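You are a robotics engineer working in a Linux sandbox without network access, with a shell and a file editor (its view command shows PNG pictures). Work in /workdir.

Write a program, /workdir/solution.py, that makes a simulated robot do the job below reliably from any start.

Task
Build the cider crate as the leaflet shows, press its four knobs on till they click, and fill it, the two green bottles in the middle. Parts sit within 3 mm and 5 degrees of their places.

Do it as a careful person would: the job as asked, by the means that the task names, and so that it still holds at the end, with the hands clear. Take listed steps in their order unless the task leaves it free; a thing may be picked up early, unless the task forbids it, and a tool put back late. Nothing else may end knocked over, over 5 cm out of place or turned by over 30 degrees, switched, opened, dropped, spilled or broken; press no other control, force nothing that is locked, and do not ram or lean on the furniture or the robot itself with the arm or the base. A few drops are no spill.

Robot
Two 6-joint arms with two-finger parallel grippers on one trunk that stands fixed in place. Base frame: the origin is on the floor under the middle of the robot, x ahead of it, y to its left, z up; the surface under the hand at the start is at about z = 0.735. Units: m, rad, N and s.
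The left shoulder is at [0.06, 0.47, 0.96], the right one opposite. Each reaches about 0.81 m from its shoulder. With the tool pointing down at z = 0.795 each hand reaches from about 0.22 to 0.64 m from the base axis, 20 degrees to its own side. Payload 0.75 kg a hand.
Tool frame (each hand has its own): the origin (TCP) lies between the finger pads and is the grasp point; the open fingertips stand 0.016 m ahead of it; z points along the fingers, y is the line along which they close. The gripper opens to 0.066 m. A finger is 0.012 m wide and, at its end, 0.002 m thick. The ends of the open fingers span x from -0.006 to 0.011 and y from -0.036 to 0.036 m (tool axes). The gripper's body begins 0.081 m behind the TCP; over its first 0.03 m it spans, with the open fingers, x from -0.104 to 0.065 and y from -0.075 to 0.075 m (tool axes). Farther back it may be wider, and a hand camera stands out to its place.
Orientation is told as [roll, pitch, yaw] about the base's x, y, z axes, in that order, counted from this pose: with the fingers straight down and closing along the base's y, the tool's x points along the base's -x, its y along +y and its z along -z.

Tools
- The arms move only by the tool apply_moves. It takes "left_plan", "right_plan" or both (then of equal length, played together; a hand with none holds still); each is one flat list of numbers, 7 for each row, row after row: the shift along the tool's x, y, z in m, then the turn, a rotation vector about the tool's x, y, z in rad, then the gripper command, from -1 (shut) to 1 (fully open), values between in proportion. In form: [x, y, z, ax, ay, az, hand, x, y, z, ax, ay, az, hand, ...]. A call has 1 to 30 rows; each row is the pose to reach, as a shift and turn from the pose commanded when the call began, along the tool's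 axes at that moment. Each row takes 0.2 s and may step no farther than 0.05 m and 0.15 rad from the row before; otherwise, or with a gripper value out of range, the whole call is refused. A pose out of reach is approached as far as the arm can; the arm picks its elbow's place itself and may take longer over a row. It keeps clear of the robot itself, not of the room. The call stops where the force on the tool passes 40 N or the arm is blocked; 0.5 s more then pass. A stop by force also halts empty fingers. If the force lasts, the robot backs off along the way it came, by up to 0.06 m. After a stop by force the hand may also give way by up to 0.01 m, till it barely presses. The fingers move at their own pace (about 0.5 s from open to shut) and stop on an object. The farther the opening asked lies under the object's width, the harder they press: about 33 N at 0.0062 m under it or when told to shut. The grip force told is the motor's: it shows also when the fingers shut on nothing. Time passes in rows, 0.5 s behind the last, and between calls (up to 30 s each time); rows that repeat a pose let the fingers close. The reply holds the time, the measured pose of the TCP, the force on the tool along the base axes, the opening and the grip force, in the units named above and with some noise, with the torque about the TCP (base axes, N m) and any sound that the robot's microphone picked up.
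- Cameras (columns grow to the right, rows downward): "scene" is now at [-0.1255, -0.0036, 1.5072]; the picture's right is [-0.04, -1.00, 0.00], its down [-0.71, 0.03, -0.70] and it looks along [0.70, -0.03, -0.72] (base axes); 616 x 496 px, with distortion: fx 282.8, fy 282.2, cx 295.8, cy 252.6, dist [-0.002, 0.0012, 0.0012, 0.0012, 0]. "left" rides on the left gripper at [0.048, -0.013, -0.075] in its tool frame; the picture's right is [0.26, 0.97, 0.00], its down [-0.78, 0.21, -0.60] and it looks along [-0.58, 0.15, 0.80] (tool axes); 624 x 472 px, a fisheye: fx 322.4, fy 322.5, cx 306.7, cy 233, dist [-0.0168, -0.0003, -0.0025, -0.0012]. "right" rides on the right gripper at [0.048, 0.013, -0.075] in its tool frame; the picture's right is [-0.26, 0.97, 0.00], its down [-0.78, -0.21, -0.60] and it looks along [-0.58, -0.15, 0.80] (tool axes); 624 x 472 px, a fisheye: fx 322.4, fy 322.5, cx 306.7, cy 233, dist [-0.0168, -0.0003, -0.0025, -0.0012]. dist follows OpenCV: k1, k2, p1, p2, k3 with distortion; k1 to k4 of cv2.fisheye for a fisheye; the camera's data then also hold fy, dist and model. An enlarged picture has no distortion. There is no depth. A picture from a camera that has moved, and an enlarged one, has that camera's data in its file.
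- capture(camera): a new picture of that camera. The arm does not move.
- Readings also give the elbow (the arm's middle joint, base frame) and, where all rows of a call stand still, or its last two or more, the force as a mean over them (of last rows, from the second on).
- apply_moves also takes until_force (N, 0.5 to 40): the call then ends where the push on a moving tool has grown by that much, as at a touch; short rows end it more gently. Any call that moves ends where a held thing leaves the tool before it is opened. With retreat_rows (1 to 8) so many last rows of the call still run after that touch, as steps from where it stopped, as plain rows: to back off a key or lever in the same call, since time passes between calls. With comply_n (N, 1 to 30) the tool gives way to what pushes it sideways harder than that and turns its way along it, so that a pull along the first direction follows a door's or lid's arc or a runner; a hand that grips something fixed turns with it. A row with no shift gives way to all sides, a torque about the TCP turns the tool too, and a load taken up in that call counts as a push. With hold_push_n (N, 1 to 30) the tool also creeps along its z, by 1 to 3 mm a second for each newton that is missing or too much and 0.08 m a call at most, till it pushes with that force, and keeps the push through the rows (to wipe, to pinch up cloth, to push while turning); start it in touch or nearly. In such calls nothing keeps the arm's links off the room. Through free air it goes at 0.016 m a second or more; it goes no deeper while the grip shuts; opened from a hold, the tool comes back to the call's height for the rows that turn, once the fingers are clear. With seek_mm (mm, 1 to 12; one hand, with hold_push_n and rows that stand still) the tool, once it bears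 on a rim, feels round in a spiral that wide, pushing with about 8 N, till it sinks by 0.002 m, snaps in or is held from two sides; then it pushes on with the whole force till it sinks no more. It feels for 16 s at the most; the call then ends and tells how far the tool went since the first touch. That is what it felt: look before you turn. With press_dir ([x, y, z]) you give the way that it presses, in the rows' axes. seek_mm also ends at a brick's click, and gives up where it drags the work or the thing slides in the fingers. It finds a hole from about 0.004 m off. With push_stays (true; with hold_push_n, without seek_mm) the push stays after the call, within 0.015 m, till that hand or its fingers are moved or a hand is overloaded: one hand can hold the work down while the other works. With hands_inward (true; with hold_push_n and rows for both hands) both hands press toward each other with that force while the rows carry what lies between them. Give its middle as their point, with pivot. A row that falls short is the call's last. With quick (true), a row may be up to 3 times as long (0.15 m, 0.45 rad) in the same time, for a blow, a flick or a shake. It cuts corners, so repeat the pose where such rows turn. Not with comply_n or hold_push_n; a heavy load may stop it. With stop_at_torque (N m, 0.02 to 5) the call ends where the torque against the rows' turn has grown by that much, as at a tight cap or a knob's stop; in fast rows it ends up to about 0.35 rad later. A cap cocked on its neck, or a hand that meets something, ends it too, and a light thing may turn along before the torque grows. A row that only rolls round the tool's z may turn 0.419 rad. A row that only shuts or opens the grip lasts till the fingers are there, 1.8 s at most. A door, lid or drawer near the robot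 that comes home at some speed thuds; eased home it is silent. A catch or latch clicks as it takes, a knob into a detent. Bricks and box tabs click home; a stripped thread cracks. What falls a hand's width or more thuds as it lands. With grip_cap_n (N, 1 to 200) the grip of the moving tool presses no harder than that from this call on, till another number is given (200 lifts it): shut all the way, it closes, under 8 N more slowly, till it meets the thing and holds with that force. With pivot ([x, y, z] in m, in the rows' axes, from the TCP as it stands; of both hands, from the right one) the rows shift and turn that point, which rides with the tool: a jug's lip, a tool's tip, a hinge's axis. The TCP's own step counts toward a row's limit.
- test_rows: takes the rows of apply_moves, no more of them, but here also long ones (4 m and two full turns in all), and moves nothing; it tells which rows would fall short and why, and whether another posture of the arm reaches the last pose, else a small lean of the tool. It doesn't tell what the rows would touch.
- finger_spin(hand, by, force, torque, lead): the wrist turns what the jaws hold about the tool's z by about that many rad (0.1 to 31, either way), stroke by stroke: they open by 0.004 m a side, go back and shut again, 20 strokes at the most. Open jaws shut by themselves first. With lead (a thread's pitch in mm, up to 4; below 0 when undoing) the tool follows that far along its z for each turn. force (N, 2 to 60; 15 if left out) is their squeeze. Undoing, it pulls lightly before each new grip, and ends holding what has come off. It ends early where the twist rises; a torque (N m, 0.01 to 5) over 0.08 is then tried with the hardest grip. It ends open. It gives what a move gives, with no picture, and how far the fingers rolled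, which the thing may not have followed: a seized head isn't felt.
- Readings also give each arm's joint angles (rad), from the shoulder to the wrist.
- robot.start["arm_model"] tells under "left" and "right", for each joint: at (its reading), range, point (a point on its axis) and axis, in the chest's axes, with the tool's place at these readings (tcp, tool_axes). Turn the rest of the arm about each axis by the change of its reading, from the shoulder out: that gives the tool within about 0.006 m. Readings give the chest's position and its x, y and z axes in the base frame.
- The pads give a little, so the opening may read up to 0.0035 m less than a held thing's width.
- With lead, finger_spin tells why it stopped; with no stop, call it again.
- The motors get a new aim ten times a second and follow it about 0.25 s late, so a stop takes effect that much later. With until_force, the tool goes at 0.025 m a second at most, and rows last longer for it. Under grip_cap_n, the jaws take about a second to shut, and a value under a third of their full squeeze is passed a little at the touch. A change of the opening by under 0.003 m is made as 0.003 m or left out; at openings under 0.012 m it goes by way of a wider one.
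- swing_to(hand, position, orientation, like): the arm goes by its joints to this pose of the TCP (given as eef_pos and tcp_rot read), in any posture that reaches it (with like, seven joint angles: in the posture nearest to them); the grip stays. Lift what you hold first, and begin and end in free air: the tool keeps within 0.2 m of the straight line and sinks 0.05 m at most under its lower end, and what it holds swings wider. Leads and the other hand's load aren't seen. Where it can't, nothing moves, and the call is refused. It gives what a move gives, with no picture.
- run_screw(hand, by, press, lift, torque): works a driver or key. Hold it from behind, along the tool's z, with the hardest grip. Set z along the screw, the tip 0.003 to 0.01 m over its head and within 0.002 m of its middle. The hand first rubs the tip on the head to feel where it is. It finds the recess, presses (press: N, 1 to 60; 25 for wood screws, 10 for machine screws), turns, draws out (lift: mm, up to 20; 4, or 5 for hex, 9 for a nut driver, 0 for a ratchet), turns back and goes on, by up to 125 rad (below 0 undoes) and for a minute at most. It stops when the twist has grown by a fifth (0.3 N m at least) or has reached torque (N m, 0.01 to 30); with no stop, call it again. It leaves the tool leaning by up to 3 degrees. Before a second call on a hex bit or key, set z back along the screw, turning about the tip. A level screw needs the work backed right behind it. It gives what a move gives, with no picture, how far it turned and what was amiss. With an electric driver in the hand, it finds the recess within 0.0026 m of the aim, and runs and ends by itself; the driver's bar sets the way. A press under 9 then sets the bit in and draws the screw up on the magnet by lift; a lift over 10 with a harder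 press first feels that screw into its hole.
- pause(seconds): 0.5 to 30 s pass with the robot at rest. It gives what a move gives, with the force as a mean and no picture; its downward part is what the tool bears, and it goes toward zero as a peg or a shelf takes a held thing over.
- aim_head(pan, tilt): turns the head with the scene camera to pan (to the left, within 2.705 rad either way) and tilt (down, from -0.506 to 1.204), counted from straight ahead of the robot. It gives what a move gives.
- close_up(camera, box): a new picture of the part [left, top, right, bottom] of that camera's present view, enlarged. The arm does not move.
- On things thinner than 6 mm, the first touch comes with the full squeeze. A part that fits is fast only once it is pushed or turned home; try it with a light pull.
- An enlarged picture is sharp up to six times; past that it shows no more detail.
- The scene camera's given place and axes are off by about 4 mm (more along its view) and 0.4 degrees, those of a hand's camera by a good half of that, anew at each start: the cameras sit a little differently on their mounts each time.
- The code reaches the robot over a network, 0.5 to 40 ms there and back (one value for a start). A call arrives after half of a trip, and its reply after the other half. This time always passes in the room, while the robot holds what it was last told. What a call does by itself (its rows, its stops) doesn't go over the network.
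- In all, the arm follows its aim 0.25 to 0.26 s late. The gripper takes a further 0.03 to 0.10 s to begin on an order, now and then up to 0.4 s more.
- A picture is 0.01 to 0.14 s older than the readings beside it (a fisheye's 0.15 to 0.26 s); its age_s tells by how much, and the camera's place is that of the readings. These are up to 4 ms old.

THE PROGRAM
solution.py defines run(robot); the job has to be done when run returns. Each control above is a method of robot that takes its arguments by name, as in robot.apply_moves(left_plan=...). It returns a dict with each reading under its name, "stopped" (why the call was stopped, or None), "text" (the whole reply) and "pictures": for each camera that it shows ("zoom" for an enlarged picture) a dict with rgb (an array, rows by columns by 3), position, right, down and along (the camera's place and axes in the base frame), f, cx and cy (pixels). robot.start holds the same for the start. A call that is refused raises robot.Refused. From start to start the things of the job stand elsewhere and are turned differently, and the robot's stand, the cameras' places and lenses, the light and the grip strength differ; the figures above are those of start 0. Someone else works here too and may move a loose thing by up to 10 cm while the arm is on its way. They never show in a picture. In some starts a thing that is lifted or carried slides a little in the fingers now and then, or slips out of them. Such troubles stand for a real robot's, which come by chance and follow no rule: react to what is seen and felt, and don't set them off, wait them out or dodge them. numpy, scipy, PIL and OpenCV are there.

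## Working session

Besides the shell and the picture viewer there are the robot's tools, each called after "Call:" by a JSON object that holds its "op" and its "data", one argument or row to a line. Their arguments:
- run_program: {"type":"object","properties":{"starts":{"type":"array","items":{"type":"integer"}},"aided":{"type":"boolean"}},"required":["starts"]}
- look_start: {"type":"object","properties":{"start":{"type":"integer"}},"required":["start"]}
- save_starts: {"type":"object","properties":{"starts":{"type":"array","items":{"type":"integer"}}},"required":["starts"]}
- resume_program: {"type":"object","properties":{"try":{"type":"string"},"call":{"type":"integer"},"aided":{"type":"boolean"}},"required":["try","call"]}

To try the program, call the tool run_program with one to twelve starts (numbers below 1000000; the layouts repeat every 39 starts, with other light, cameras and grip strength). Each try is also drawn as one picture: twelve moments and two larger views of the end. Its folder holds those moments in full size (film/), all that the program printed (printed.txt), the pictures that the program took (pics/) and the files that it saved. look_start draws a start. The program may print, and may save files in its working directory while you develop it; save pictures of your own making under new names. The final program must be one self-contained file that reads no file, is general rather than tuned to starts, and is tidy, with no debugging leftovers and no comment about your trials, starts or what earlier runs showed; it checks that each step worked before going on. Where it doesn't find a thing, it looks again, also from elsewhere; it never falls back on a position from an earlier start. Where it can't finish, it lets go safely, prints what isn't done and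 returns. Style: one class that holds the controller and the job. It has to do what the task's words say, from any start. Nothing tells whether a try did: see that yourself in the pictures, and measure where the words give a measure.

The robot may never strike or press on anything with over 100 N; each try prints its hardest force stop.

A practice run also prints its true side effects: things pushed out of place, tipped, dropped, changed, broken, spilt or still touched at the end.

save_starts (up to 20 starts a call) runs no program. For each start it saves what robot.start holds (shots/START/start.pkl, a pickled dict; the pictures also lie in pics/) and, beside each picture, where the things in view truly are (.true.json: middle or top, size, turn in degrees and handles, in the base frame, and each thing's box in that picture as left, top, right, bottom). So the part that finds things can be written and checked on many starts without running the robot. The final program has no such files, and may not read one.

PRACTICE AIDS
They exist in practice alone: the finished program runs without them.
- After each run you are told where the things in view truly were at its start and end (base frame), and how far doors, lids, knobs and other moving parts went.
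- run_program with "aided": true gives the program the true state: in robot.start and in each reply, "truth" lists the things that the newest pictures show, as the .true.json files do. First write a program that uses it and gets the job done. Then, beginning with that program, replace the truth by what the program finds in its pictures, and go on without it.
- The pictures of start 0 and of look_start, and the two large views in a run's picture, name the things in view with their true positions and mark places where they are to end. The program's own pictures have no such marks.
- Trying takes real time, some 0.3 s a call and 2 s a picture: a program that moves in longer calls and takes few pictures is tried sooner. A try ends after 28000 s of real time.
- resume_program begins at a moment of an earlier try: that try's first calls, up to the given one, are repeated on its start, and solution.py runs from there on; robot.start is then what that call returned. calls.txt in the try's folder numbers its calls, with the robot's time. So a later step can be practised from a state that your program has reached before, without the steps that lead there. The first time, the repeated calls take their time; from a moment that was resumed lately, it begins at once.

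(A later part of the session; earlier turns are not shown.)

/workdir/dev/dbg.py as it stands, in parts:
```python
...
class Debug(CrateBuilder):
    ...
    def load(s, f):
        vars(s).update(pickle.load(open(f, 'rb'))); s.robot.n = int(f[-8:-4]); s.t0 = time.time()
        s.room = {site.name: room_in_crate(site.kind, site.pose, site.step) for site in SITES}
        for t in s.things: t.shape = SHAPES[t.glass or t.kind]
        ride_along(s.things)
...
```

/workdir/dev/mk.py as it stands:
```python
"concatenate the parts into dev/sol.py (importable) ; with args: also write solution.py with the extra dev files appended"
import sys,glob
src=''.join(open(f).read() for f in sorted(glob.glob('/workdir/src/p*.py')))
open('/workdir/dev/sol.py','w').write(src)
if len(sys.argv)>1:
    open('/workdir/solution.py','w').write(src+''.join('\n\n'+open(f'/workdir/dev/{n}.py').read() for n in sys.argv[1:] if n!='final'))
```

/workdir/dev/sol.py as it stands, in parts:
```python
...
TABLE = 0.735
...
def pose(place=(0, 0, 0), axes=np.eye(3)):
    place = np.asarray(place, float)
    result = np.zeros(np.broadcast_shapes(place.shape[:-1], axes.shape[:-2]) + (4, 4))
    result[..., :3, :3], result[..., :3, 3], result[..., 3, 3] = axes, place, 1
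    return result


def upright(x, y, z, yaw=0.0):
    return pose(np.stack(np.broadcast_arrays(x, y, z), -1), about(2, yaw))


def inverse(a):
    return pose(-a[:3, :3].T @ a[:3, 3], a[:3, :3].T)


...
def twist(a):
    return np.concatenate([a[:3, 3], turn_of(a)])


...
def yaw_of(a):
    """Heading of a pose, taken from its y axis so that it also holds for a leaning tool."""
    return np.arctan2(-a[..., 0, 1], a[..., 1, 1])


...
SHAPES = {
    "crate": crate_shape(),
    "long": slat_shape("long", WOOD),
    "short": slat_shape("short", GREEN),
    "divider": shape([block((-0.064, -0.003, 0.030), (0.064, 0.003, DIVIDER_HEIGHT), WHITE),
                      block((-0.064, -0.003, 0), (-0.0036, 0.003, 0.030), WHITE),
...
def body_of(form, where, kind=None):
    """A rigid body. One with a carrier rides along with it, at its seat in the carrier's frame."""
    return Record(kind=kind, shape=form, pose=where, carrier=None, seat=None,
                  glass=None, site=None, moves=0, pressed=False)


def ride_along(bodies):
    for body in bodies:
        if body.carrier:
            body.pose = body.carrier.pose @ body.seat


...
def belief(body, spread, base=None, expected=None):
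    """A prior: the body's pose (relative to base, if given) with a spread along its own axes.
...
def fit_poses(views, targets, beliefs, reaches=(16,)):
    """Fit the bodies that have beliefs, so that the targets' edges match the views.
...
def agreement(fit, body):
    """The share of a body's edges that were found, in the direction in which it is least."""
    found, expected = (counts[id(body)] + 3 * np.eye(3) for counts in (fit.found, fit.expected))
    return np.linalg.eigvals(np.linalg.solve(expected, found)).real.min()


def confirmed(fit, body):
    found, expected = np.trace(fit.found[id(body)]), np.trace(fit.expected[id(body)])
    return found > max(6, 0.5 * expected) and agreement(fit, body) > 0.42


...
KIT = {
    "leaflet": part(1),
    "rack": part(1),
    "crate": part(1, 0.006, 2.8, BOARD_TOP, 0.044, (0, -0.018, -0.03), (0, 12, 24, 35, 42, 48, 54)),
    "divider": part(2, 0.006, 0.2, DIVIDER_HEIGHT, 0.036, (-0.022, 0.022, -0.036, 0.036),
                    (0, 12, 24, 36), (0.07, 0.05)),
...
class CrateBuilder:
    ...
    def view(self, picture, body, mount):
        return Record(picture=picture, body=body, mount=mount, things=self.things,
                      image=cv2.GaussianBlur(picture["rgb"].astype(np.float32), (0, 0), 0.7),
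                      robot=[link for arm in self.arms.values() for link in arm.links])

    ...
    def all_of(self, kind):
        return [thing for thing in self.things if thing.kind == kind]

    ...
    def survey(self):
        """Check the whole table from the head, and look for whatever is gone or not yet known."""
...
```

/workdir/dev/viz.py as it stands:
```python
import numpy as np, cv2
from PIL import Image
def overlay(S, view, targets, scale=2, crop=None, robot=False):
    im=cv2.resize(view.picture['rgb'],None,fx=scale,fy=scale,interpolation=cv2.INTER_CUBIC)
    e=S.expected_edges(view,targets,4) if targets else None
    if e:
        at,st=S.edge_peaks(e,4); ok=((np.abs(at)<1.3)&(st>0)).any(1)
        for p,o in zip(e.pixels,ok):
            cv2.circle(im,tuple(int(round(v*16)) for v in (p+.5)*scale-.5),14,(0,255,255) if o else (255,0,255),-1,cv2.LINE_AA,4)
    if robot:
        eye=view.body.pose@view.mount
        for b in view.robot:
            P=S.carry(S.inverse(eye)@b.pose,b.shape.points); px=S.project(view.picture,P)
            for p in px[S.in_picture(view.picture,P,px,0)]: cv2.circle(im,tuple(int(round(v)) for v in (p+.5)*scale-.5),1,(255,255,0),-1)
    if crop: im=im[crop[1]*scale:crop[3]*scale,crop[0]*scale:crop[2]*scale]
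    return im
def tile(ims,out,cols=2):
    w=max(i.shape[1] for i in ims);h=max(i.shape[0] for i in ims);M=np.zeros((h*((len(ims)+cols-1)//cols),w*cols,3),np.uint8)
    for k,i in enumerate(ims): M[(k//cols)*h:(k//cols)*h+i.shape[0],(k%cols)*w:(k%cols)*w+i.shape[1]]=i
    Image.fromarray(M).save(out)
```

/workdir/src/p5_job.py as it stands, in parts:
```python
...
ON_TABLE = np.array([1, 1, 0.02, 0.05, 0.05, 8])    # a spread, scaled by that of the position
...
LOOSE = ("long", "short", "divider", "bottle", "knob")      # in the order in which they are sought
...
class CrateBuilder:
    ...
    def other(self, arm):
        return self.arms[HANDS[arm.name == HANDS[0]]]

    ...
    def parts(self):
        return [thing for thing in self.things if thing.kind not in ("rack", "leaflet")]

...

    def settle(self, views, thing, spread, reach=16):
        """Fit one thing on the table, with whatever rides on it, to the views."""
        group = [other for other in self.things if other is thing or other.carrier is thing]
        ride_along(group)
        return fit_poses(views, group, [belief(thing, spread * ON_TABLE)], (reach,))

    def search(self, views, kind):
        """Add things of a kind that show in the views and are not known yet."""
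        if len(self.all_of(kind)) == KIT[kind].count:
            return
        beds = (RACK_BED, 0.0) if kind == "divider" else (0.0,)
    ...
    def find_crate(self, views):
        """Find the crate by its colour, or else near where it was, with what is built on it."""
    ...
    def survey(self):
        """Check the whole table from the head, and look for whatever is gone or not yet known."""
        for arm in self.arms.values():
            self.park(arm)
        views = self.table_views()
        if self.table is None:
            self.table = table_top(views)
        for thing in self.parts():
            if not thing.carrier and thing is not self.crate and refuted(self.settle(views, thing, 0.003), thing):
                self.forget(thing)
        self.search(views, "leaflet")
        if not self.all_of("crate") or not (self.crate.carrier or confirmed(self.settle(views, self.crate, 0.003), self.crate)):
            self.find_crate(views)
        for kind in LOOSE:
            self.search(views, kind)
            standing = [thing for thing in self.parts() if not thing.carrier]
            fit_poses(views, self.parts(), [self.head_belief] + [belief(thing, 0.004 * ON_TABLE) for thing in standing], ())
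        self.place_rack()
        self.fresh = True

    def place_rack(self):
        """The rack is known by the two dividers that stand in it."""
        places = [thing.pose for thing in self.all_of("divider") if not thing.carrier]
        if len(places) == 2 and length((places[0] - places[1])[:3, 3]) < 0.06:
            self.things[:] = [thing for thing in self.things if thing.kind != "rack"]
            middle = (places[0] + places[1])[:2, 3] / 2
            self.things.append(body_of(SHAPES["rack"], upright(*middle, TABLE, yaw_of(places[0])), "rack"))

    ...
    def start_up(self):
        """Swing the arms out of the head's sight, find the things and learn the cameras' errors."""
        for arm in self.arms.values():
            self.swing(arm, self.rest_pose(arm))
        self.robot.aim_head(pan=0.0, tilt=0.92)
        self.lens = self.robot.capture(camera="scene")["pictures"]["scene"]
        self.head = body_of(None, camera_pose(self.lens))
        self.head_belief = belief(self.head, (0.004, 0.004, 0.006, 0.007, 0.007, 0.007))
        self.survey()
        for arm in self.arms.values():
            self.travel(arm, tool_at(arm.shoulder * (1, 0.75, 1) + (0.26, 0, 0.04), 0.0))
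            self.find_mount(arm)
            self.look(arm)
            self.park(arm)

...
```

Call:
{"op": "run_program", "data": {
  "starts": [30,31,32,33,34,35,36,37,38]
}}

```text
start 30: the program ran to its end; ended at 36 s after 15 calls; force stops 0; side effects: none; picture: runs/026_start30/film.png
truly, at the start (base frame, m): crate floor middle [0.53, 0.11, 0.785], turned -84.0 degrees; short slat middle [0.493, 0.284, 0.744], turned 8.0 degrees; long slat middle [0.26, 0.384, 0.744], turned -90.0 degrees; short slat middle [0.524, 0.355, 0.744], turned -175.0 degrees; long slat middle [0.359, 0.391, 0.744], turned -86.0 degrees; short slat middle [0.453, 0.505, 0.744], turned -105.0 degrees; long slat middle [0.306, 0.25, 0.744], turned -89.0 degrees; short slat middle [0.548, 0.553, 0.744], turned -91.0 degrees; long slat middle [0.356, 0.108, 0.744], turned -86.0 degrees; cross divider middle [0.34, -0.08, 0.773], turned 0.0 degrees; cross divider middle [0.34, -0.13, 0.773], turned 0.0 degrees; stubby cider bottle middle [0.453, -0.086, 0.82], turned -95.0 degrees; stubby apple juice bottle middle [0.469, -0.199, 0.82], turned -95.0 degrees; stubby cider bottle middle [0.497, -0.308, 0.82], turned -91.0 degrees; stubby cider bottle middle [0.57, -0.095, 0.82], turned -29.0 degrees; stubby apple juice bottle middle [0.65, -0.193, 0.82], turned -102.0 degrees
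truly, at the end (base frame, m): crate floor middle [0.53, 0.11, 0.785], turned -84.0 degrees; short slat middle [0.493, 0.284, 0.744], turned 8.0 degrees; long slat middle [0.26, 0.384, 0.744], turned -90.0 degrees; short slat middle [0.524, 0.355, 0.744], turned -175.0 degrees; long slat middle [0.359, 0.391, 0.744], turned -86.0 degrees; short slat middle [0.453, 0.505, 0.744], turned -105.0 degrees; long slat middle [0.306, 0.25, 0.744], turned -89.0 degrees; short slat middle [0.548, 0.553, 0.744], turned -91.0 degrees; long slat middle [0.356, 0.108, 0.744], turned -86.0 degrees; cross divider middle [0.34, -0.08, 0.773], turned 0.0 degrees; cross divider middle [0.34, -0.13, 0.773], turned 0.0 degrees; stubby cider bottle middle [0.453, -0.086, 0.82], turned -95.0 degrees; stubby apple juice bottle middle [0.469, -0.199, 0.82], turned -95.0 degrees; stubby cider bottle middle [0.497, -0.308, 0.82], turned -91.0 degrees; stubby cider bottle middle [0.57, -0.095, 0.82], turned -29.0 degrees; stubby apple juice bottle middle [0.65, -0.193, 0.82], turned -102.0 degrees
missing [] [] 22 2

start 31: the program ran to its end; ended at 6 s after 7 calls; force stops 0; side effects: none; picture: runs/026_start31/film.png
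truly, at the start (base frame, m): crate floor middle [0.514, -0.031, 0.785], turned -102.0 degrees; short slat middle [0.566, 0.142, 0.744], turned 1.0 degrees; long slat middle [0.25, 0.271, 0.744], turned 89.0 degrees; short slat middle [0.498, 0.197, 0.744], turned 0.0 degrees; long slat middle [0.339, 0.294, 0.744], turned 109.0 degrees; short slat middle [0.509, 0.258, 0.744], turned -13.0 degrees; long slat middle [0.294, -0.05, 0.744], turned -82.0 degrees; short slat middle [0.547, 0.364, 0.744], turned -162.0 degrees; long slat middle [0.362, 0.016, 0.744], turned -91.0 degrees; cross divider middle [0.34, -0.23, 0.773], turned 0.0 degrees; cross divider middle [0.34, -0.28, 0.773], turned 0.0 degrees; stubby cider bottle middle [0.491, -0.269, 0.82], turned -93.0 degrees; stubby apple juice bottle middle [0.474, -0.348, 0.82], turned -83.0 degrees; stubby cider bottle middle [0.404, -0.447, 0.82], turned -113.0 degrees; stubby cider bottle middle [0.663, -0.348, 0.82], turned -138.0 degrees; stubby apple juice bottle middle [0.57, -0.302, 0.82], turned -88.0 degrees
truly, at the end (base frame, m): crate floor middle [0.514, -0.031, 0.785], turned -102.0 degrees; short slat middle [0.566, 0.142, 0.744], turned 1.0 degrees; long slat middle [0.25, 0.271, 0.744], turned 89.0 degrees; short slat middle [0.498, 0.197, 0.744], turned 0.0 degrees; long slat middle [0.339, 0.294, 0.744], turned 109.0 degrees; short slat middle [0.509, 0.258, 0.744], turned -13.0 degrees; long slat middle [0.294, -0.05, 0.744], turned -82.0 degrees; short slat middle [0.547, 0.364, 0.744], turned -162.0 degrees; long slat middle [0.362, 0.016, 0.744], turned -91.0 degrees; cross divider middle [0.34, -0.23, 0.773], turned 0.0 degrees; cross divider middle [0.34, -0.28, 0.773], turned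 0.0 degrees; stubby cider bottle middle [0.491, -0.269, 0.82], turned -93.0 degrees; stubby apple juice bottle middle [0.474, -0.348, 0.82], turned -83.0 degrees; stubby cider bottle middle [0.404, -0.447, 0.82], turned -113.0 degrees; stubby cider bottle middle [0.663, -0.348, 0.82], turned -138.0 degrees; stubby apple juice bottle middle [0.57, -0.302, 0.82], turned -88.0 degrees
Traceback (most recent call last):
  File "solution.py", line 1901, in run
    b.start_up(); m=b.missing()
    ~~~~~~~~~~^^
  File "solution.py", line 1365, in start_up
    self.survey()
    ~~~~~~~~~~~^^
  File "solution.py", line 1890, in survey
    try: super().survey()
         ~~~~~~~~~~~~~~^^
  File "solution.py", line 1329, in survey
    self.find_crate(views)
    ~~~~~~~~~~~~~~~^^^^^^^
  File "solution.py", line 1312, in find_crate
    raise RuntimeError("the crate is not to be seen")
RuntimeError: the crate is not to be seen

start 32: the program ran to its end; ended at 36 s after 15 calls; force stops 0; side effects: none; picture: runs/026_start32/film.png
truly, at the start (base frame, m): crate floor middle [0.528, 0.022, 0.785], turned -104.0 degrees; short slat middle [0.523, 0.2, 0.744], turned -4.0 degrees; long slat middle [0.402, 0.325, 0.744], turned -91.0 degrees; short slat middle [0.58, 0.25, 0.744], turned 1.0 degrees; long slat middle [0.315, 0.348, 0.744], turned 104.0 degrees; short slat middle [0.686, 0.36, 0.744], turned -61.0 degrees; long slat middle [0.291, -0.007, 0.744], turned 91.0 degrees; short slat middle [0.518, 0.47, 0.744], turned -108.0 degrees; long slat middle [0.365, 0.04, 0.744], turned -87.0 degrees; cross divider middle [0.34, -0.18, 0.773], turned 0.0 degrees; cross divider middle [0.34, -0.23, 0.773], turned 0.0 degrees; stubby cider bottle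 middle [0.466, -0.189, 0.82], turned -105.0 degrees; stubby apple juice bottle middle [0.491, -0.298, 0.82], turned -171.0 degrees; stubby cider bottle middle [0.475, -0.387, 0.82], turned -46.0 degrees; stubby cider bottle middle [0.567, -0.212, 0.82], turned 50.0 degrees; stubby apple juice bottle middle [0.679, -0.316, 0.82], turned 93.0 degrees
truly, at the end (base frame, m): crate floor middle [0.528, 0.022, 0.785], turned -104.0 degrees; short slat middle [0.523, 0.2, 0.744], turned -4.0 degrees; long slat middle [0.402, 0.325, 0.744], turned -91.0 degrees; short slat middle [0.58, 0.25, 0.744], turned 1.0 degrees; long slat middle [0.315, 0.348, 0.744], turned 104.0 degrees; short slat middle [0.686, 0.36, 0.744], turned -61.0 degrees; long slat middle [0.291, -0.007, 0.744], turned 91.0 degrees; short slat middle [0.518, 0.47, 0.744], turned -108.0 degrees; long slat middle [0.365, 0.04, 0.744], turned -87.0 degrees; cross divider middle [0.34, -0.18, 0.773], turned 0.0 degrees; cross divider middle [0.34, -0.23, 0.773], turned 0.0 degrees; stubby cider bottle middle [0.466, -0.189, 0.82], turned -105.0 degrees; stubby apple juice bottle middle [0.491, -0.298, 0.82], turned -171.0 degrees; stubby cider bottle middle [0.475, -0.387, 0.82], turned -46.0 degrees; stubby cider bottle middle [0.567, -0.212, 0.82], turned 50.0 degrees; stubby apple juice bottle middle [0.679, -0.316, 0.82], turned 93.0 degrees
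missing [] [] 23 2

start 33: the program ran to its end; ended at 40 s after 17 calls; force stops 0; side effects: none; picture: runs/026_start33/film.png
truly, at the start (base frame, m): crate floor middle [0.548, 0.145, 0.785], turned -91.0 degrees; short slat middle [0.551, 0.324, 0.744], turned 4.0 degrees; long slat middle [0.263, 0.38, 0.744], turned -89.0 degrees; short slat middle [0.647, 0.543, 0.744], turned -70.0 degrees; long slat middle [0.371, 0.432, 0.744], turned -83.0 degrees; short slat middle [0.503, 0.384, 0.744], turned -6.0 degrees; long slat middle [0.283, 0.089, 0.744], turned -82.0 degrees; short slat middle [0.506, 0.509, 0.744], turned -72.0 degrees; long slat middle [0.355, 0.109, 0.744], turned 94.0 degrees; cross divider middle [0.34, -0.08, 0.773], turned 0.0 degrees; cross divider middle [0.34, -0.13, 0.773], turned 0.0 degrees; stubby cider bottle middle [0.542, -0.048, 0.82], turned -101.0 degrees; stubby apple juice bottle middle [0.455, -0.207, 0.82], turned -5.0 degrees; stubby cider bottle middle [0.45, -0.311, 0.82], turned 48.0 degrees; stubby cider bottle middle [0.714, -0.219, 0.82], turned 158.0 degrees; stubby apple juice bottle middle [0.597, -0.203, 0.82], turned -106.0 degrees
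truly, at the end (base frame, m): crate floor middle [0.548, 0.145, 0.785], turned -91.0 degrees; short slat middle [0.551, 0.324, 0.744], turned 4.0 degrees; long slat middle [0.263, 0.38, 0.744], turned -89.0 degrees; short slat middle [0.647, 0.543, 0.744], turned -70.0 degrees; long slat middle [0.371, 0.432, 0.744], turned -83.0 degrees; short slat middle [0.503, 0.384, 0.744], turned -6.0 degrees; long slat middle [0.283, 0.089, 0.744], turned -82.0 degrees; short slat middle [0.506, 0.509, 0.744], turned -72.0 degrees; long slat middle [0.355, 0.109, 0.744], turned 94.0 degrees; cross divider middle [0.34, -0.08, 0.773], turned 0.0 degrees; cross divider middle [0.34, -0.13, 0.773], turned 0.0 degrees; stubby cider bottle middle [0.542, -0.048, 0.82], turned -101.0 degrees; stubby apple juice bottle middle [0.455, -0.207, 0.82], turned -5.0 degrees; stubby cider bottle middle [0.45, -0.311, 0.82], turned 48.0 degrees; stubby cider bottle middle [0.714, -0.219, 0.82], turned 158.0 degrees; stubby apple juice bottle middle [0.597, -0.203, 0.82], turned -106.0 degrees
missing ['divider'] [] 21 2

start 34: the program ran to its end; ended at 36 s after 15 calls; force stops 0; side effects: none; picture: runs/026_start34/film.png
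truly, at the start (base frame, m): crate floor middle [0.614, 0.122, 0.785], turned -1.0 degrees; short slat middle [0.636, 0.247, 0.744], turned 0.0 degrees; long slat middle [0.4, 0.373, 0.744], turned -91.0 degrees; short slat middle [0.628, 0.314, 0.744], turned -1.0 degrees; long slat middle [0.45, 0.38, 0.744], turned -95.0 degrees; short slat middle [0.639, 0.466, 0.744], turned 58.0 degrees; long slat middle [0.385, 0.09, 0.744], turned -95.0 degrees; short slat middle [0.536, 0.432, 0.744], turned -102.0 degrees; long slat middle [0.445, 0.054, 0.744], turned -92.0 degrees; cross divider middle [0.44, -0.13, 0.773], turned 0.0 degrees; cross divider middle [0.44, -0.18, 0.773], turned 0.0 degrees; stubby cider bottle middle [0.568, -0.149, 0.82], turned -106.0 degrees; stubby apple juice bottle middle [0.574, -0.255, 0.82], turned -90.0 degrees; stubby cider bottle middle [0.59, -0.374, 0.82], turned -87.0 degrees; stubby cider bottle middle [0.661, -0.103, 0.82], turned -110.0 degrees; stubby apple juice bottle middle [0.755, -0.252, 0.82], turned -125.0 degrees
truly, at the end (base frame, m): crate floor middle [0.614, 0.122, 0.785], turned -1.0 degrees; short slat middle [0.636, 0.247, 0.744], turned 0.0 degrees; long slat middle [0.4, 0.373, 0.744], turned -91.0 degrees; short slat middle [0.628, 0.314, 0.744], turned -1.0 degrees; long slat middle [0.45, 0.38, 0.744], turned -95.0 degrees; short slat middle [0.639, 0.466, 0.744], turned 58.0 degrees; long slat middle [0.385, 0.09, 0.744], turned -95.0 degrees; short slat middle [0.536, 0.432, 0.744], turned -102.0 degrees; long slat middle [0.445, 0.054, 0.744], turned -92.0 degrees; cross divider middle [0.44, -0.13, 0.773], turned 0.0 degrees; cross divider middle [0.44, -0.18, 0.773], turned 0.0 degrees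; stubby cider bottle middle [0.568, -0.149, 0.82], turned -106.0 degrees; stubby apple juice bottle middle [0.574, -0.255, 0.82], turned -90.0 degrees; stubby cider bottle middle [0.59, -0.374, 0.82], turned -87.0 degrees; stubby cider bottle middle [0.661, -0.103, 0.82], turned -110.0 degrees; stubby apple juice bottle middle [0.755, -0.252, 0.82], turned -125.0 degrees
missing [] [] 23 2

start 35: the program ran to its end; ended at 37 s after 15 calls; force stops 0; side effects: none; picture: runs/026_start35/film.png
truly, at the start (base frame, m): crate floor middle [0.552, 0.129, 0.785], turned -92.0 degrees; short slat middle [0.676, 0.305, 0.744], turned 2.0 degrees; long slat middle [0.348, 0.424, 0.744], turned -85.0 degrees; short slat middle [0.587, 0.361, 0.744], turned 0.0 degrees; long slat middle [0.416, 0.428, 0.744], turned -95.0 degrees; short slat middle [0.645, 0.425, 0.744], turned -4.0 degrees; long slat middle [0.327, 0.138, 0.744], turned -98.0 degrees; short slat middle [0.669, 0.533, 0.744], turned -170.0 degrees; long slat middle [0.419, 0.117, 0.744], turned -84.0 degrees; cross divider middle [0.39, -0.08, 0.773], turned 0.0 degrees; cross divider middle [0.39, -0.13, 0.773], turned 0.0 degrees; stubby cider bottle middle [0.501, -0.1, 0.82], turned -81.0 degrees; stubby apple juice bottle middle [0.546, -0.189, 0.82], turned -95.0 degrees; stubby cider bottle middle [0.506, -0.319, 0.82], turned -156.0 degrees; stubby cider bottle middle [0.623, -0.081, 0.82], turned -72.0 degrees; stubby apple juice bottle middle [0.657, -0.199, 0.82], turned -149.0 degrees
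truly, at the end (base frame, m): crate floor middle [0.552, 0.129, 0.785], turned -92.0 degrees; short slat middle [0.676, 0.305, 0.744], turned 2.0 degrees; long slat middle [0.348, 0.424, 0.744], turned -85.0 degrees; short slat middle [0.587, 0.361, 0.744], turned 0.0 degrees; long slat middle [0.416, 0.428, 0.744], turned -95.0 degrees; short slat middle [0.645, 0.425, 0.744], turned -4.0 degrees; long slat middle [0.327, 0.138, 0.744], turned -98.0 degrees; short slat middle [0.669, 0.533, 0.744], turned -170.0 degrees; long slat middle [0.419, 0.117, 0.744], turned -84.0 degrees; cross divider middle [0.39, -0.08, 0.773], turned 0.0 degrees; cross divider middle [0.39, -0.13, 0.773], turned 0.0 degrees; stubby cider bottle middle [0.501, -0.1, 0.82], turned -81.0 degrees; stubby apple juice bottle middle [0.546, -0.189, 0.82], turned -95.0 degrees; stubby cider bottle middle [0.506, -0.319, 0.82], turned -156.0 degrees; stubby cider bottle middle [0.623, -0.081, 0.82], turned -72.0 degrees; stubby apple juice bottle middle [0.657, -0.199, 0.82], turned -149.0 degrees
missing [] [] 22 2

start 36: the program ran to its end; ended at 37 s after 15 calls; force stops 0; side effects: none; picture: runs/026_start36/film.png
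truly, at the start (base frame, m): crate floor middle [0.511, 0.08, 0.785], turned -82.0 degrees; short slat middle [0.52, 0.25, 0.744], turned 0.0 degrees; long slat middle [0.287, 0.33, 0.744], turned 93.0 degrees; short slat middle [0.549, 0.304, 0.744], turned 175.0 degrees; long slat middle [0.452, 0.487, 0.744], turned -174.0 degrees; short slat middle [0.47, 0.376, 0.744], turned -2.0 degrees; long slat middle [0.315, 0.057, 0.744], turned -90.0 degrees; short slat middle [0.535, 0.429, 0.744], turned 4.0 degrees; long slat middle [0.374, 0.039, 0.744], turned -88.0 degrees; cross divider middle [0.34, -0.13, 0.773], turned 0.0 degrees; cross divider middle [0.34, -0.18, 0.773], turned 0.0 degrees; stubby cider bottle middle [0.505, -0.156, 0.82], turned -90.0 degrees; stubby apple juice bottle middle [0.492, -0.233, 0.82], turned -92.0 degrees; stubby cider bottle middle [0.466, -0.336, 0.82], turned -42.0 degrees; stubby cider bottle middle [0.6, -0.153, 0.82], turned 145.0 degrees; stubby apple juice bottle middle [0.661, -0.247, 0.82], turned -43.0 degrees
truly, at the end (base frame, m): crate floor middle [0.511, 0.08, 0.785], turned -82.0 degrees; short slat middle [0.52, 0.25, 0.744], turned 0.0 degrees; long slat middle [0.287, 0.33, 0.744], turned 93.0 degrees; short slat middle [0.549, 0.304, 0.744], turned 175.0 degrees; long slat middle [0.452, 0.487, 0.744], turned -174.0 degrees; short slat middle [0.47, 0.376, 0.744], turned -2.0 degrees; long slat middle [0.315, 0.057, 0.744], turned -90.0 degrees; short slat middle [0.535, 0.429, 0.744], turned 4.0 degrees; long slat middle [0.374, 0.039, 0.744], turned -88.0 degrees; cross divider middle [0.34, -0.13, 0.773], turned 0.0 degrees; cross divider middle [0.34, -0.18, 0.773], turned 0.0 degrees;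 stubby cider bottle middle [0.505, -0.156, 0.82], turned -90.0 degrees; stubby apple juice bottle middle [0.492, -0.233, 0.82], turned -92.0 degrees; stubby cider bottle middle [0.466, -0.336, 0.82], turned -42.0 degrees; stubby cider bottle middle [0.6, -0.153, 0.82], turned 145.0 degrees; stubby apple juice bottle middle [0.661, -0.247, 0.82], turned -43.0 degrees
missing [] [] 22 2

start 37: the program ran to its end; ended at 36 s after 15 calls; force stops 0; side effects: none; picture: runs/026_start37/film.png
truly, at the start (base frame, m): crate floor middle [0.596, -0.061, 0.785], turned 86.0 degrees; short slat middle [0.51, 0.157, 0.744], turned 3.0 degrees; long slat middle [0.337, 0.286, 0.744], turned -95.0 degrees; short slat middle [0.574, 0.215, 0.744], turned 0.0 degrees; long slat middle [0.392, 0.395, 0.744], turned -89.0 degrees; short slat middle [0.687, 0.265, 0.744], turned -4.0 degrees; long slat middle [0.355, -0.033, 0.744], turned -69.0 degrees; short slat middle [0.564, 0.398, 0.744], turned -130.0 degrees; long slat middle [0.452, -0.024, 0.744], turned -91.0 degrees; cross divider middle [0.39, -0.23, 0.773], turned 0.0 degrees; cross divider middle [0.39, -0.28, 0.773], turned 0.0 degrees; stubby cider bottle middle [0.55, -0.269, 0.82], turned -90.0 degrees; stubby apple juice bottle middle [0.539, -0.35, 0.82], turned 80.0 degrees; stubby cider bottle middle [0.434, -0.362, 0.82], turned 99.0 degrees; stubby cider bottle middle [0.742, -0.358, 0.82], turned -94.0 degrees; stubby apple juice bottle middle [0.647, -0.266, 0.82], turned -69.0 degrees
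truly, at the end (base frame, m): crate floor middle [0.596, -0.061, 0.785], turned 86.0 degrees; short slat middle [0.51, 0.157, 0.744], turned 3.0 degrees; long slat middle [0.337, 0.286, 0.744], turned -95.0 degrees; short slat middle [0.574, 0.215, 0.744], turned 0.0 degrees; long slat middle [0.392, 0.395, 0.744], turned -89.0 degrees; short slat middle [0.687, 0.265, 0.744], turned -4.0 degrees; long slat middle [0.355, -0.033, 0.744], turned -69.0 degrees; short slat middle [0.564, 0.398, 0.744], turned -130.0 degrees; long slat middle [0.452, -0.024, 0.744], turned -91.0 degrees; cross divider middle [0.39, -0.23, 0.773], turned 0.0 degrees; cross divider middle [0.39, -0.28, 0.773], turned 0.0 degrees; stubby cider bottle middle [0.55, -0.269, 0.82], turned -90.0 degrees; stubby apple juice bottle middle [0.539, -0.35, 0.82], turned 80.0 degrees; stubby cider bottle middle [0.434, -0.362, 0.82], turned 99.0 degrees; stubby cider bottle middle [0.742, -0.358, 0.82], turned -94.0 degrees; stubby apple juice bottle middle [0.647, -0.266, 0.82], turned -69.0 degrees
missing [] [] 23 2

start 38: the program ran to its end; ended at 35 s after 15 calls; force stops 0; side effects: none; picture: runs/026_start38/film.png
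truly, at the start (base frame, m): crate floor middle [0.513, 0.047, 0.785], turned -92.0 degrees; short slat middle [0.621, 0.252, 0.744], turned -15.0 degrees; long slat middle [0.525, 0.445, 0.744], turned -1.0 degrees; short slat middle [0.383, 0.313, 0.744], turned 77.0 degrees; long slat middle [0.312, 0.42, 0.744], turned -93.0 degrees; short slat middle [0.52, 0.312, 0.744], turned 0.0 degrees; long slat middle [0.282, -0.023, 0.744], turned -99.0 degrees; short slat middle [0.566, 0.393, 0.744], turned -1.0 degrees; long slat middle [0.369, 0.079, 0.744], turned -96.0 degrees; cross divider middle [0.34, -0.18, 0.773], turned 0.0 degrees; cross divider middle [0.34, -0.23, 0.773], turned 0.0 degrees; stubby cider bottle middle [0.5, -0.213, 0.82], turned -100.0 degrees; stubby apple juice bottle middle [0.537, -0.301, 0.82], turned -101.0 degrees; stubby cider bottle middle [0.48, -0.391, 0.82], turned -100.0 degrees; stubby cider bottle middle [0.592, -0.215, 0.82], turned -93.0 degrees; stubby apple juice bottle middle [0.693, -0.314, 0.82], turned 44.0 degrees
truly, at the end (base frame, m): crate floor middle [0.513, 0.047, 0.785], turned -92.0 degrees; short slat middle [0.621, 0.252, 0.744], turned -15.0 degrees; long slat middle [0.525, 0.445, 0.744], turned -1.0 degrees; short slat middle [0.383, 0.313, 0.744], turned 77.0 degrees; long slat middle [0.312, 0.42, 0.744], turned -93.0 degrees; short slat middle [0.52, 0.312, 0.744], turned 0.0 degrees; long slat middle [0.282, -0.023, 0.744], turned -99.0 degrees; short slat middle [0.566, 0.393, 0.744], turned -1.0 degrees; long slat middle [0.369, 0.079, 0.744], turned -96.0 degrees; cross divider middle [0.34, -0.18, 0.773], turned 0.0 degrees; cross divider middle [0.34, -0.23, 0.773], turned 0.0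 degrees; stubby cider bottle middle [0.5, -0.213, 0.82], turned -100.0 degrees; stubby apple juice bottle middle [0.537, -0.301, 0.82], turned -101.0 degrees; stubby cider bottle middle [0.48, -0.391, 0.82], turned -100.0 degrees; stubby cider bottle middle [0.592, -0.215, 0.82], turned -93.0 degrees; stubby apple juice bottle middle [0.693, -0.314, 0.82], turned 44.0 degrees
missing [] [] 23 2
```

```bash
cd /workdir
ls runs/024_start19 runs/024_start13; cat > dev/sv.py <<'E'
"replay the first survey of a run from its table pickle"
import sys,pickle,glob,time; sys.path[:0]=['/workdir/dev']
import sol; from sol import *
import viz
S=Record(**vars(sol))
def w(T): return '(%.3f %.3f %.0f)'%(*T[:2,3],np.degrees(yaw_of(T)))
def sc(r,t): return '%d/%d %.2f'%(np.trace(r.found[id(t)]),np.trace(r.expected[id(t)]),agreement(r,t))
class Sv(CrateBuilder):
    def __init__(s,f,verbose=()):
        before,s.pics=pickle.load(open(f,'rb')); s.things,s.arms,s.head,s.crate=pickle.loads(before); s.table=None; s.verbose=verbose
        s.head_belief=belief(s.head,(0.004,0.004,0.006,0.007,0.007,0.007))
    def park(s,arm): pass
    def table_views(s): s.views=[s.view(p,s.head,pose()) for p in s.pics]; return s.views
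    def settle(s,views,thing,spread,reach=16):
        p=thing.pose; r=super().settle(views,thing,spread,reach)
        if thing.kind in s.verbose: print('  ',thing.kind,w(p),'->',w(thing.pose),sc(r,thing),np.round(1e3*twist(inverse(s.head_belief.expected)@s.head.pose),1))
        return r
    def draw(s,f): viz.tile([viz.overlay(S,v,s.things,1) for v in s.views],f,3)
def first(n): return sorted(glob.glob(f'/workdir/runs/02[4-6]_start{n}/table_*.pkl')+glob.glob(f'/workdir/runs/019_start{n}/table_*.pkl'))[0]
if __name__=='__main__':
    for n in sys.argv[2:]:
        b=Sv(first(n),sys.argv[1].split(',')); t=time.time()
        try: b.survey(); r=''
        except RuntimeError as e: r=str(e)
        print(n,r,len(b.things),[k for k in KIT if len(b.all_of(k))<KIT[k].count],'%.0fs'%(time.time()-t),flush=True); b.draw(f'/workdir/v/sv_{n}.jpg')
E
export OMP_NUM_THREADS=1; python dev/sv.py crate,leaflet 19 24 25 31; for n in 13 15 26 28 30 33 35 36; do python -c "
import pickle,glob,collections
L,_=pickle.load(open(glob.glob('runs/02*_start$n/lay.pkl')[0],'rb')); ks=[k for k,g,P in L]; print($n,'leaflet' in ks,'rack' in ks)"; done
```

```text
runs/024_start13:
calls.txt
film
film.png
lay.pkl
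log.txt
look_0010.jpg
look_0010.pkl
look_0014.jpg
look_0014.pkl
moves.pkl
pics
printed.txt
solution.py
table_0007.pkl

runs/024_start19:
calls.txt
film
film.png
log.txt
moves.pkl
pics
printed.txt
solution.py
table_0007.pkl
   leaflet (0.698 -0.130 -92) -> (0.696 -0.121 -94) 339/396 0.59 [0. 0. 0. 0. 0. 0.]
   leaflet (0.696 -0.121 -94) -> (0.696 -0.121 -94) 344/396 0.63 [0. 0. 0. 0. 0. 0.]
   crate (0.536 -0.090 80) -> (0.536 -0.091 80) 685/933 0.35 [0. 0. 0. 0. 0. 0.]
   crate (0.536 -0.091 80) -> (0.536 -0.091 80) 687/934 0.35 [0. 0. 0. 0. 0. 0.]
19 the crate is not to be seen 2 ['rack', 'divider', 'short', 'long', 'knob', 'bottle'] 2s
   leaflet (0.696 -0.020 -92) -> (0.692 -0.027 -92) 282/407 0.20 [0. 0. 0. 0. 0. 0.]
   leaflet (0.692 -0.027 -92) -> (0.692 -0.027 -92) 281/408 0.20 [0. 0. 0. 0. 0. 0.]
   leaflet (0.454 -0.198 -4) -> (0.437 -0.202 1) 189/513 0.26 [0. 0. 0. 0. 0. 0.]
   leaflet (0.437 -0.202 1) -> (0.436 -0.202 0) 190/535 0.26 [0. 0. 0. 0. 0. 0.]
   leaflet (0.240 -0.248 -180) -> (0.218 -0.226 175) 67/342 0.15 [0. 0. 0. 0. 0. 0.]
   leaflet (0.218 -0.226 175) -> (0.220 -0.225 175) 71/343 0.15 [0. 0. 0. 0. 0. 0.]
   leaflet (0.240 -0.192 -180) -> (0.276 -0.180 176) 88/410 0.15 [0. 0. 0. 0. 0. 0.]
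   leaflet (0.276 -0.180 176) -> (0.279 -0.180 176) 96/412 0.15 [0. 0. 0. 0. 0. 0.]
   crate (0.512 -0.018 -84) -> (0.513 -0.019 -85) 641/947 0.43 [0. 0. 0. 0. 0. 0.]
   crate (0.513 -0.019 -85) -> (0.514 -0.019 -85) 615/998 0.38 [0. 0. 0. 0. 0. 0.]
24 the crate is not to be seen 1 ['leaflet', 'rack', 'divider', 'short', 'long', 'knob', 'bottle'] 2s
   leaflet (0.724 0.144 -88) -> (0.720 0.133 -86) 280/336 0.28 [0. 0. 0. 0. 0. 0.]
   leaflet (0.720 0.133 -86) -> (0.720 0.133 -86) 279/335 0.28 [0. 0. 0. 0. 0. 0.]
   leaflet (0.524 -0.140 -180) -> (0.595 -0.150 175) 128/690 0.16 [0. 0. 0. 0. 0. 0.]
   leaflet (0.595 -0.150 175) -> (0.599 -0.157 173) 177/679 0.14 [0. 0. 0. 0. 0. 0.]
   leaflet (0.290 -0.142 -180) -> (0.242 -0.127 177) 93/394 0.17 [0. 0. 0. 0. 0. 0.]
   leaflet (0.242 -0.127 177) -> (0.247 -0.127 177) 90/398 0.17 [0. 0. 0. 0. 0. 0.]
   leaflet (0.482 -0.196 -180) -> (0.483 -0.191 180) 172/680 0.12 [0. 0. 0. 0. 0. 0.]
   leaflet (0.483 -0.191 180) -> (0.483 -0.191 180) 174/680 0.12 [0. 0. 0. 0. 0. 0.]
   crate (0.572 0.064 -80) -> (0.574 0.065 -80) 655/886 0.43 [0. 0. 0. 0. 0. 0.]
   crate (0.574 0.065 -80) -> (0.574 0.064 -80) 649/886 0.41 [0. 0. 0. 0. 0. 0.]
25 the crate is not to be seen 1 ['leaflet', 'rack', 'divider', 'short', 'long', 'knob', 'bottle'] 2s
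   leaflet (0.696 -0.062 -88) -> (0.694 -0.069 -87) 329/404 0.45 [0. 0. 0. 0. 0. 0.]
   leaflet (0.694 -0.069 -87) -> (0.694 -0.069 -87) 333/404 0.48 [0. 0. 0. 0. 0. 0.]
   crate (0.508 -0.026 80) -> (0.510 -0.026 78) 714/945 0.40 [0. 0. 0. 0. 0. 0.]
   crate (0.510 -0.026 78) -> (0.510 -0.026 78) 720/994 0.38 [0. 0. 0. 0. 0. 0.]
31 the crate is not to be seen 2 ['rack', 'divider', 'short', 'long', 'knob', 'bottle'] 2s
13 False True
15 False True
26 False True
28 False True
30 False True
33 False False
35 False True
36 False True
```

```bash
cd /workdir; cat dev/viz.py; cat > /tmp/a.py <<'E'
import sys; sys.path[:0]=['/workdir/dev']
from sv import *
ims=[]
for n in (19,25):
    b=Sv(first(n))
    try: b.survey()
    except RuntimeError: pass
    b.crate.pose={19:upright(.536,-.091,TABLE,np.radians(80)),25:upright(.574,.064,TABLE,np.radians(-80))}[n]
    if n==25: b.things.append(body_of(SHAPES['leaflet'],upright(.72,.133,TABLE,np.radians(-86)),'leaflet'))
    b.settle(b.views,b.crate,.003)
    ims+=[b.views[1].picture['rgb'],viz.overlay(S,b.views[1],b.things,1)]
viz.tile(ims,'/workdir/v/a.jpg',2)
E
python /tmp/a.py
```

```text
import numpy as np, cv2
from PIL import Image
def overlay(S, view, targets, scale=2, crop=None, robot=False):
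    im=cv2.resize(view.picture['rgb'],None,fx=scale,fy=scale,interpolation=cv2.INTER_CUBIC)
    e=S.expected_edges(view,targets,4) if targets else None
    if e:
        at,st=S.edge_peaks(e,4); ok=((np.abs(at)<1.3)&(st>0)).any(1)
        for p,o in zip(e.pixels,ok):
            cv2.circle(im,tuple(int(round(v*16)) for v in (p+.5)*scale-.5),14,(0,255,255) if o else (255,0,255),-1,cv2.LINE_AA,4)
    if robot:
        eye=view.body.pose@view.mount
        for b in view.robot:
            P=S.carry(S.inverse(eye)@b.pose,b.shape.points); px=S.project(view.picture,P)
            for p in px[S.in_picture(view.picture,P,px,0)]: cv2.circle(im,tuple(int(round(v)) for v in (p+.5)*scale-.5),1,(255,255,0),-1)
    if crop: im=im[crop[1]*scale:crop[3]*scale,crop[0]*scale:crop[2]*scale]
    return im
def tile(ims,out,cols=2):
    w=max(i.shape[1] for i in ims);h=max(i.shape[0] for i in ims);M=np.zeros((h*((len(ims)+cols-1)//cols),w*cols,3),np.uint8)
    for k,i in enumerate(ims): M[(k//cols)*h:(k//cols)*h+i.shape[0],(k%cols)*w:(k%cols)*w+i.shape[1]]=i
    Image.fromarray(M).save(out)
```

View /workdir/v/a.jpg

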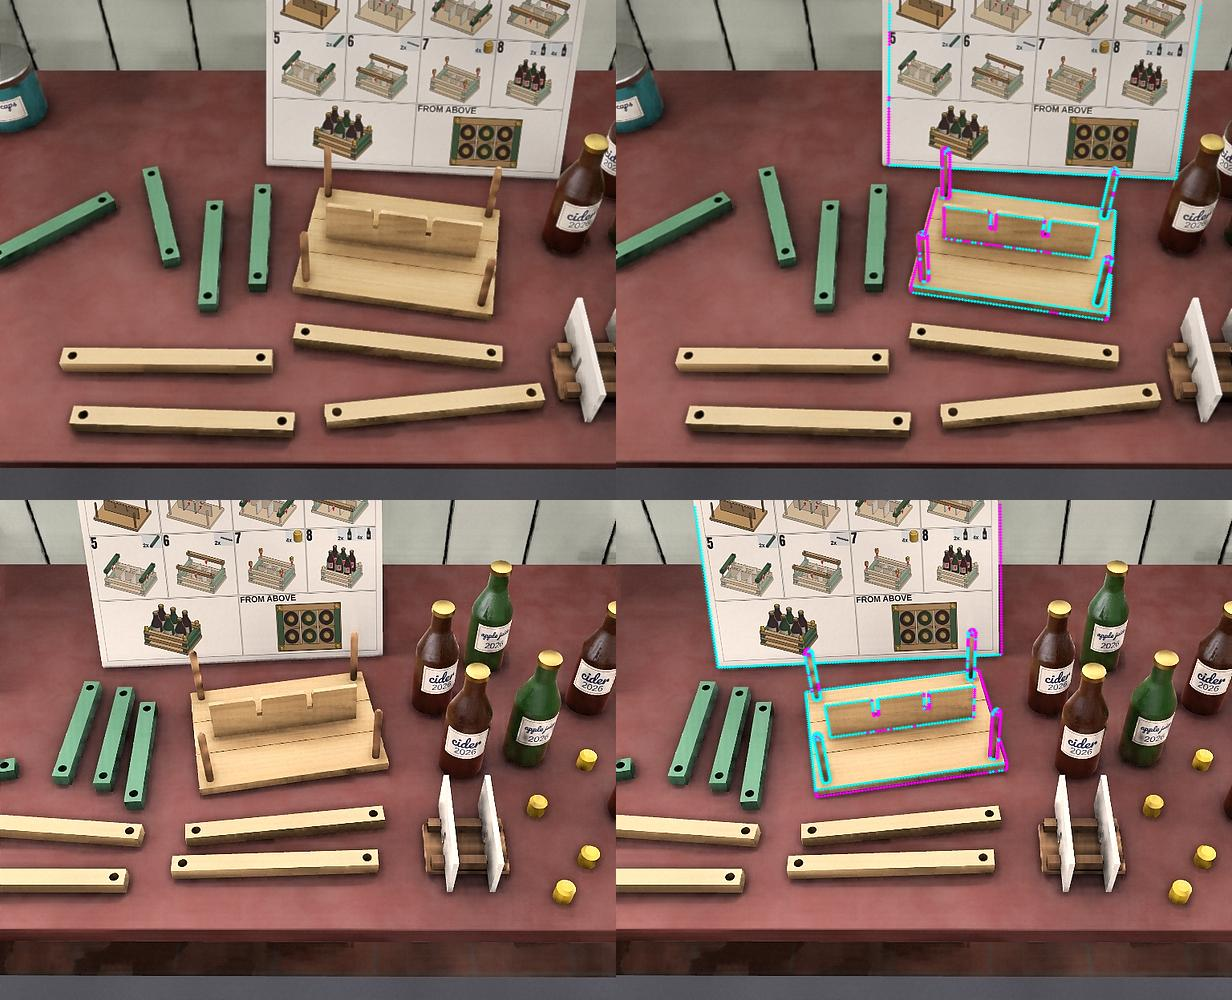

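```bash
cd /workdir; export OMP_NUM_THREADS=1; python - <<'E'
import sys; sys.path.insert(0,'/workdir/dev'); from ed import *
f=F('src/p5_job.py')
f.rep('''    def settle(self, views, thing, spread, reach=16):
        """Fit one thing on the table, with whatever rides on it, to the views."""
        group = [other for other in self.things if other is thing or other.carrier is thing]
        ride_along(group)
        return fit_poses(views, group, [belief(thing, spread * ON_TABLE)], (reach,))
''','''    def settle(self, views, thing, spread, reach=16):
        """Fit one thing on the table, with whatever rides on it, to the views.

        The first thing of all has to tell the errors of the head's camera as well.
        """
        group = [other for other in self.things if other is thing or other.carrier is thing]
        ride_along(group)
        beliefs = [belief(thing, spread * ON_TABLE)] + [self.head_belief] * (len(self.things) == 1)
        return fit_poses(views, group, beliefs, (reach,))
''')
f.rep('''        self.search(views, "leaflet")
        if not self.all_of("crate") or not (self.crate.carrier or confirmed(self.settle(views, self.crate, 0.003), self.crate)):
            self.find_crate(views)
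        for kind in LOOSE:
            self.search(views, kind)
            standing = [thing for thing in self.parts() if not thing.carrier]
            fit_poses(views, self.parts(), [self.head_belief] + [belief(thing, 0.004 * ON_TABLE) for thing in standing], ())
        self.place_rack()
''','''        if not self.all_of("crate") or not (self.crate.carrier or confirmed(self.settle(views, self.crate, 0.003), self.crate)):
            self.find_crate(views)
        for kind in ("long", "short", "leaflet", *LOOSE):
            self.search(views, kind)
            standing = [thing for thing in self.parts() if not thing.carrier]
            fit_poses(views, self.parts(), [self.head_belief] + [belief(thing, 0.004 * ON_TABLE) for thing in standing], ())
        self.place_rack()
''')
f.rep("(0.004, 0.004, 0.006, 0.007, 0.007, 0.007)","(0.004, 0.004, 0.009, 0.007, 0.007, 0.007)")
f=F('dev/sv.py'); f.rep("0.004,0.004,0.006","0.004,0.004,0.009")
E
python dev/mk.py; (python dev/sv.py crate,leaflet $(seq 12 2 38) > /tmp/a.txt &  python dev/sv.py crate,leaflet $(seq 13 2 37) > /tmp/b.txt; wait); cat /tmp/a.txt /tmp/b.txt | awk '/crate/{c=$0} /leaflet \(/{l=$0; n++} /^[0-9]/{split(c,a,"\\) "); split(l,b,"\\) "); print $0, "|", a[3], "|", n, b[3]; n=0}' | sed -E 's/ +/ /g' | sort -n
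```

```text
12 22 ['leaflet'] 7s | 914/973 0.94 [ 0. 0.4 -1.1 4.5 -1. 0.8] | 8 100/454 0.13 [ 0.2 -1.4 -1.8 2.2 -1.2 1.7]
13 23 [] 7s | 847/947 0.87 [-0.4 0.3 5.7 -2.3 3.5 -3.6] | 2 356/386 0.77 [-0.3 -1.2 4.6 -4.5 3.7 -2.6]
14 22 ['leaflet'] 7s | 778/916 0.82 [-0. 0.1 -3.2 2.6 -0.5 0.2] | 8 190/743 0.12 [ 0.1 -1.6 -4.4 0.5 -0.3 0.9]
15 23 [] 6s | 859/958 0.86 [-0.1 0. 4.9 -5.2 0.9 -1. ] | 2 305/376 0.44 [-0.1 -1.8 3.6 -7.8 1.2 -0.2]
16 22 ['leaflet'] 7s | 779/887 0.86 [ 0.2 0.4 -0.8 2.7 -4.1 3.5] | 8 200/733 0.13 [ 0.2 -1.6 -2.1 0.1 -4. 4.3]
17 23 [] 6s | 863/986 0.83 [ 0.2 0. -0.7 0.8 -2.8 2.6] | 2 380/402 0.84 [ 0.2 -1.3 -1.4 -1. -2.7 2.9]
18 23 [] 6s | 750/878 0.81 [ 0.1 -0.4 -6.3 3.1 -1.4 1.4] | 2 365/393 0.78 [ 0.4 -2.1 -7.4 1. -1.7 2.4]
19 23 [] 6s | 804/913 0.87 [ 0.2 1.5 12.1 -0.6 -0.5 0.7] | 2 376/386 0.92 [ 0.3 -0.1 10.9 -2.8 -0.7 1.3]
20 22 ['leaflet'] 7s | 794/892 0.86 [ 0.2 0.4 2.9 0.2 -3.3 3.1] | 8 101/463 0.10 [ 0.2 -1.2 2.1 -1.8 -3.3 3.2]
21 23 [] 6s | 860/975 0.83 [ 0.4 0. -3.3 3.7 -4.9 4.6] | 2 346/405 0.79 [ 0.9 -1.6 -4.3 1.4 -5.4 6.1]
22 22 ['leaflet'] 6s | 942/1064 0.86 [-0.2 0.6 -0.2 4.8 2.8 -3.1] | 8 124/434 0.29 [-0.3 -1.4 -2. 2.3 3.4 -2.6]
23 22 ['leaflet'] 6s | 820/933 0.87 [ 0.2 0.3 1.5 0.8 -2.6 2.4] | 8 111/465 0.12 [ 0.1 -0.9 0.7 -0.9 -2.3 2.7]
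24 22 ['leaflet'] 6s | 895/998 0.85 [ 0.1 0.4 -5. 8.2 -2.5 2.3] | 8 135/484 0.25 [ 0.4 -0.6 -5.3 7.2 -2.8 2.8]
25 20 ['leaflet', 'rack', 'divider'] 7s | 815/889 0.90 [ 0.3 0.3 -5.8 6.9 -1.6 1.9] | 8 108/395 0.17 [ 0.6 -1.4 -6.9 5. -1.9 2.6]
26 23 [] 7s | 830/947 0.86 [-0.1 0.8 3.4 2.4 1.5 -1.6] | 2 352/386 0.91 [-0.1 -0.5 2.6 0.6 1.7 -0.9]
27 23 [] 7s | 846/967 0.79 [ 0.1 0.4 -1.2 3.7 -0.3 0.5] | 2 361/379 0.85 [ 0.4 -0.7 -1.9 2.3 -0.6 1.1]
28 23 [] 7s | 849/925 0.91 [-0.4 0.3 1.1 1. 5.4 -5.1] | 2 345/419 0.71 [-0.3 -1.3 0.3 -1.2 5.4 -4.4]
29 22 ['leaflet'] 7s | 860/974 0.84 [-0.1 0.4 -2.5 6. 0.5 -0.6] | 8 91/448 0.12 [ 0.5 -1.5 -3.6 3.5 -0.1 1. ]
30 21 ['leaflet', 'rack'] 7s | 782/906 0.85 [ 0.2 0.1 2.9 -2. -2.4 2.4] | 8 198/263 0.32 [ 0.6 -1.5 1.4 -4.5 -2.5 3.9]
31 23 [] 7s | 902/979 0.90 [-0.3 -0.4 -7.4 4.4 2. -2.2] | 8 218/326 0.47 [-0.1 -2.2 -8.3 2.2 2. -1.6]
32 20 ['leaflet', 'rack', 'divider'] 7s | 818/907 0.87 [-0.2 1.3 1.4 7.7 2.4 -2.4] | 8 171/636 0.10 [-0.1 -0.1 0.7 6.1 2.6 -2.3]
33 22 ['leaflet'] 7s | 849/982 0.85 [-0.2 -0.2 0.6 -2. 0.9 -1. ] | 8 72/363 0.14 [ 0. -2.3 -1.2 -4.9 1.3 0.1]
34 23 [] 7s | 776/821 0.93 [ 0.3 0.7 2.2 1.5 -4.9 4.5] | 2 291/311 0.71 [-0.1 -0.3 1.6 0.5 -4.4 3.9]
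35 22 ['leaflet'] 7s | 865/965 0.88 [ 0.1 0.5 4.2 -0.3 -1.2 1.1] | 8 96/448 0.14 [ 0.1 -1.2 2.9 -2.6 -1. 2. ]
36 22 ['leaflet'] 7s | 781/885 0.84 [ 0.1 1.4 8.4 2.6 -2.2 1.8] | 8 104/672 0.11 [ 0.2 0.1 7.5 0.9 -2.2 2.4]
37 23 [] 7s | 718/843 0.84 [-0.2 0.4 0.6 1.2 3.8 -3.4] | 2 334/368 0.73 [-0.2 -1.6 -0.5 -1.2 3.8 -2.8]
38 23 [] 7s | 761/863 0.86 [-0.3 1.3 3.9 6.6 2. -2.3] | 2 363/394 0.79 [-0.2 0.1 3.4 5.3 2.1 -2. ]
```

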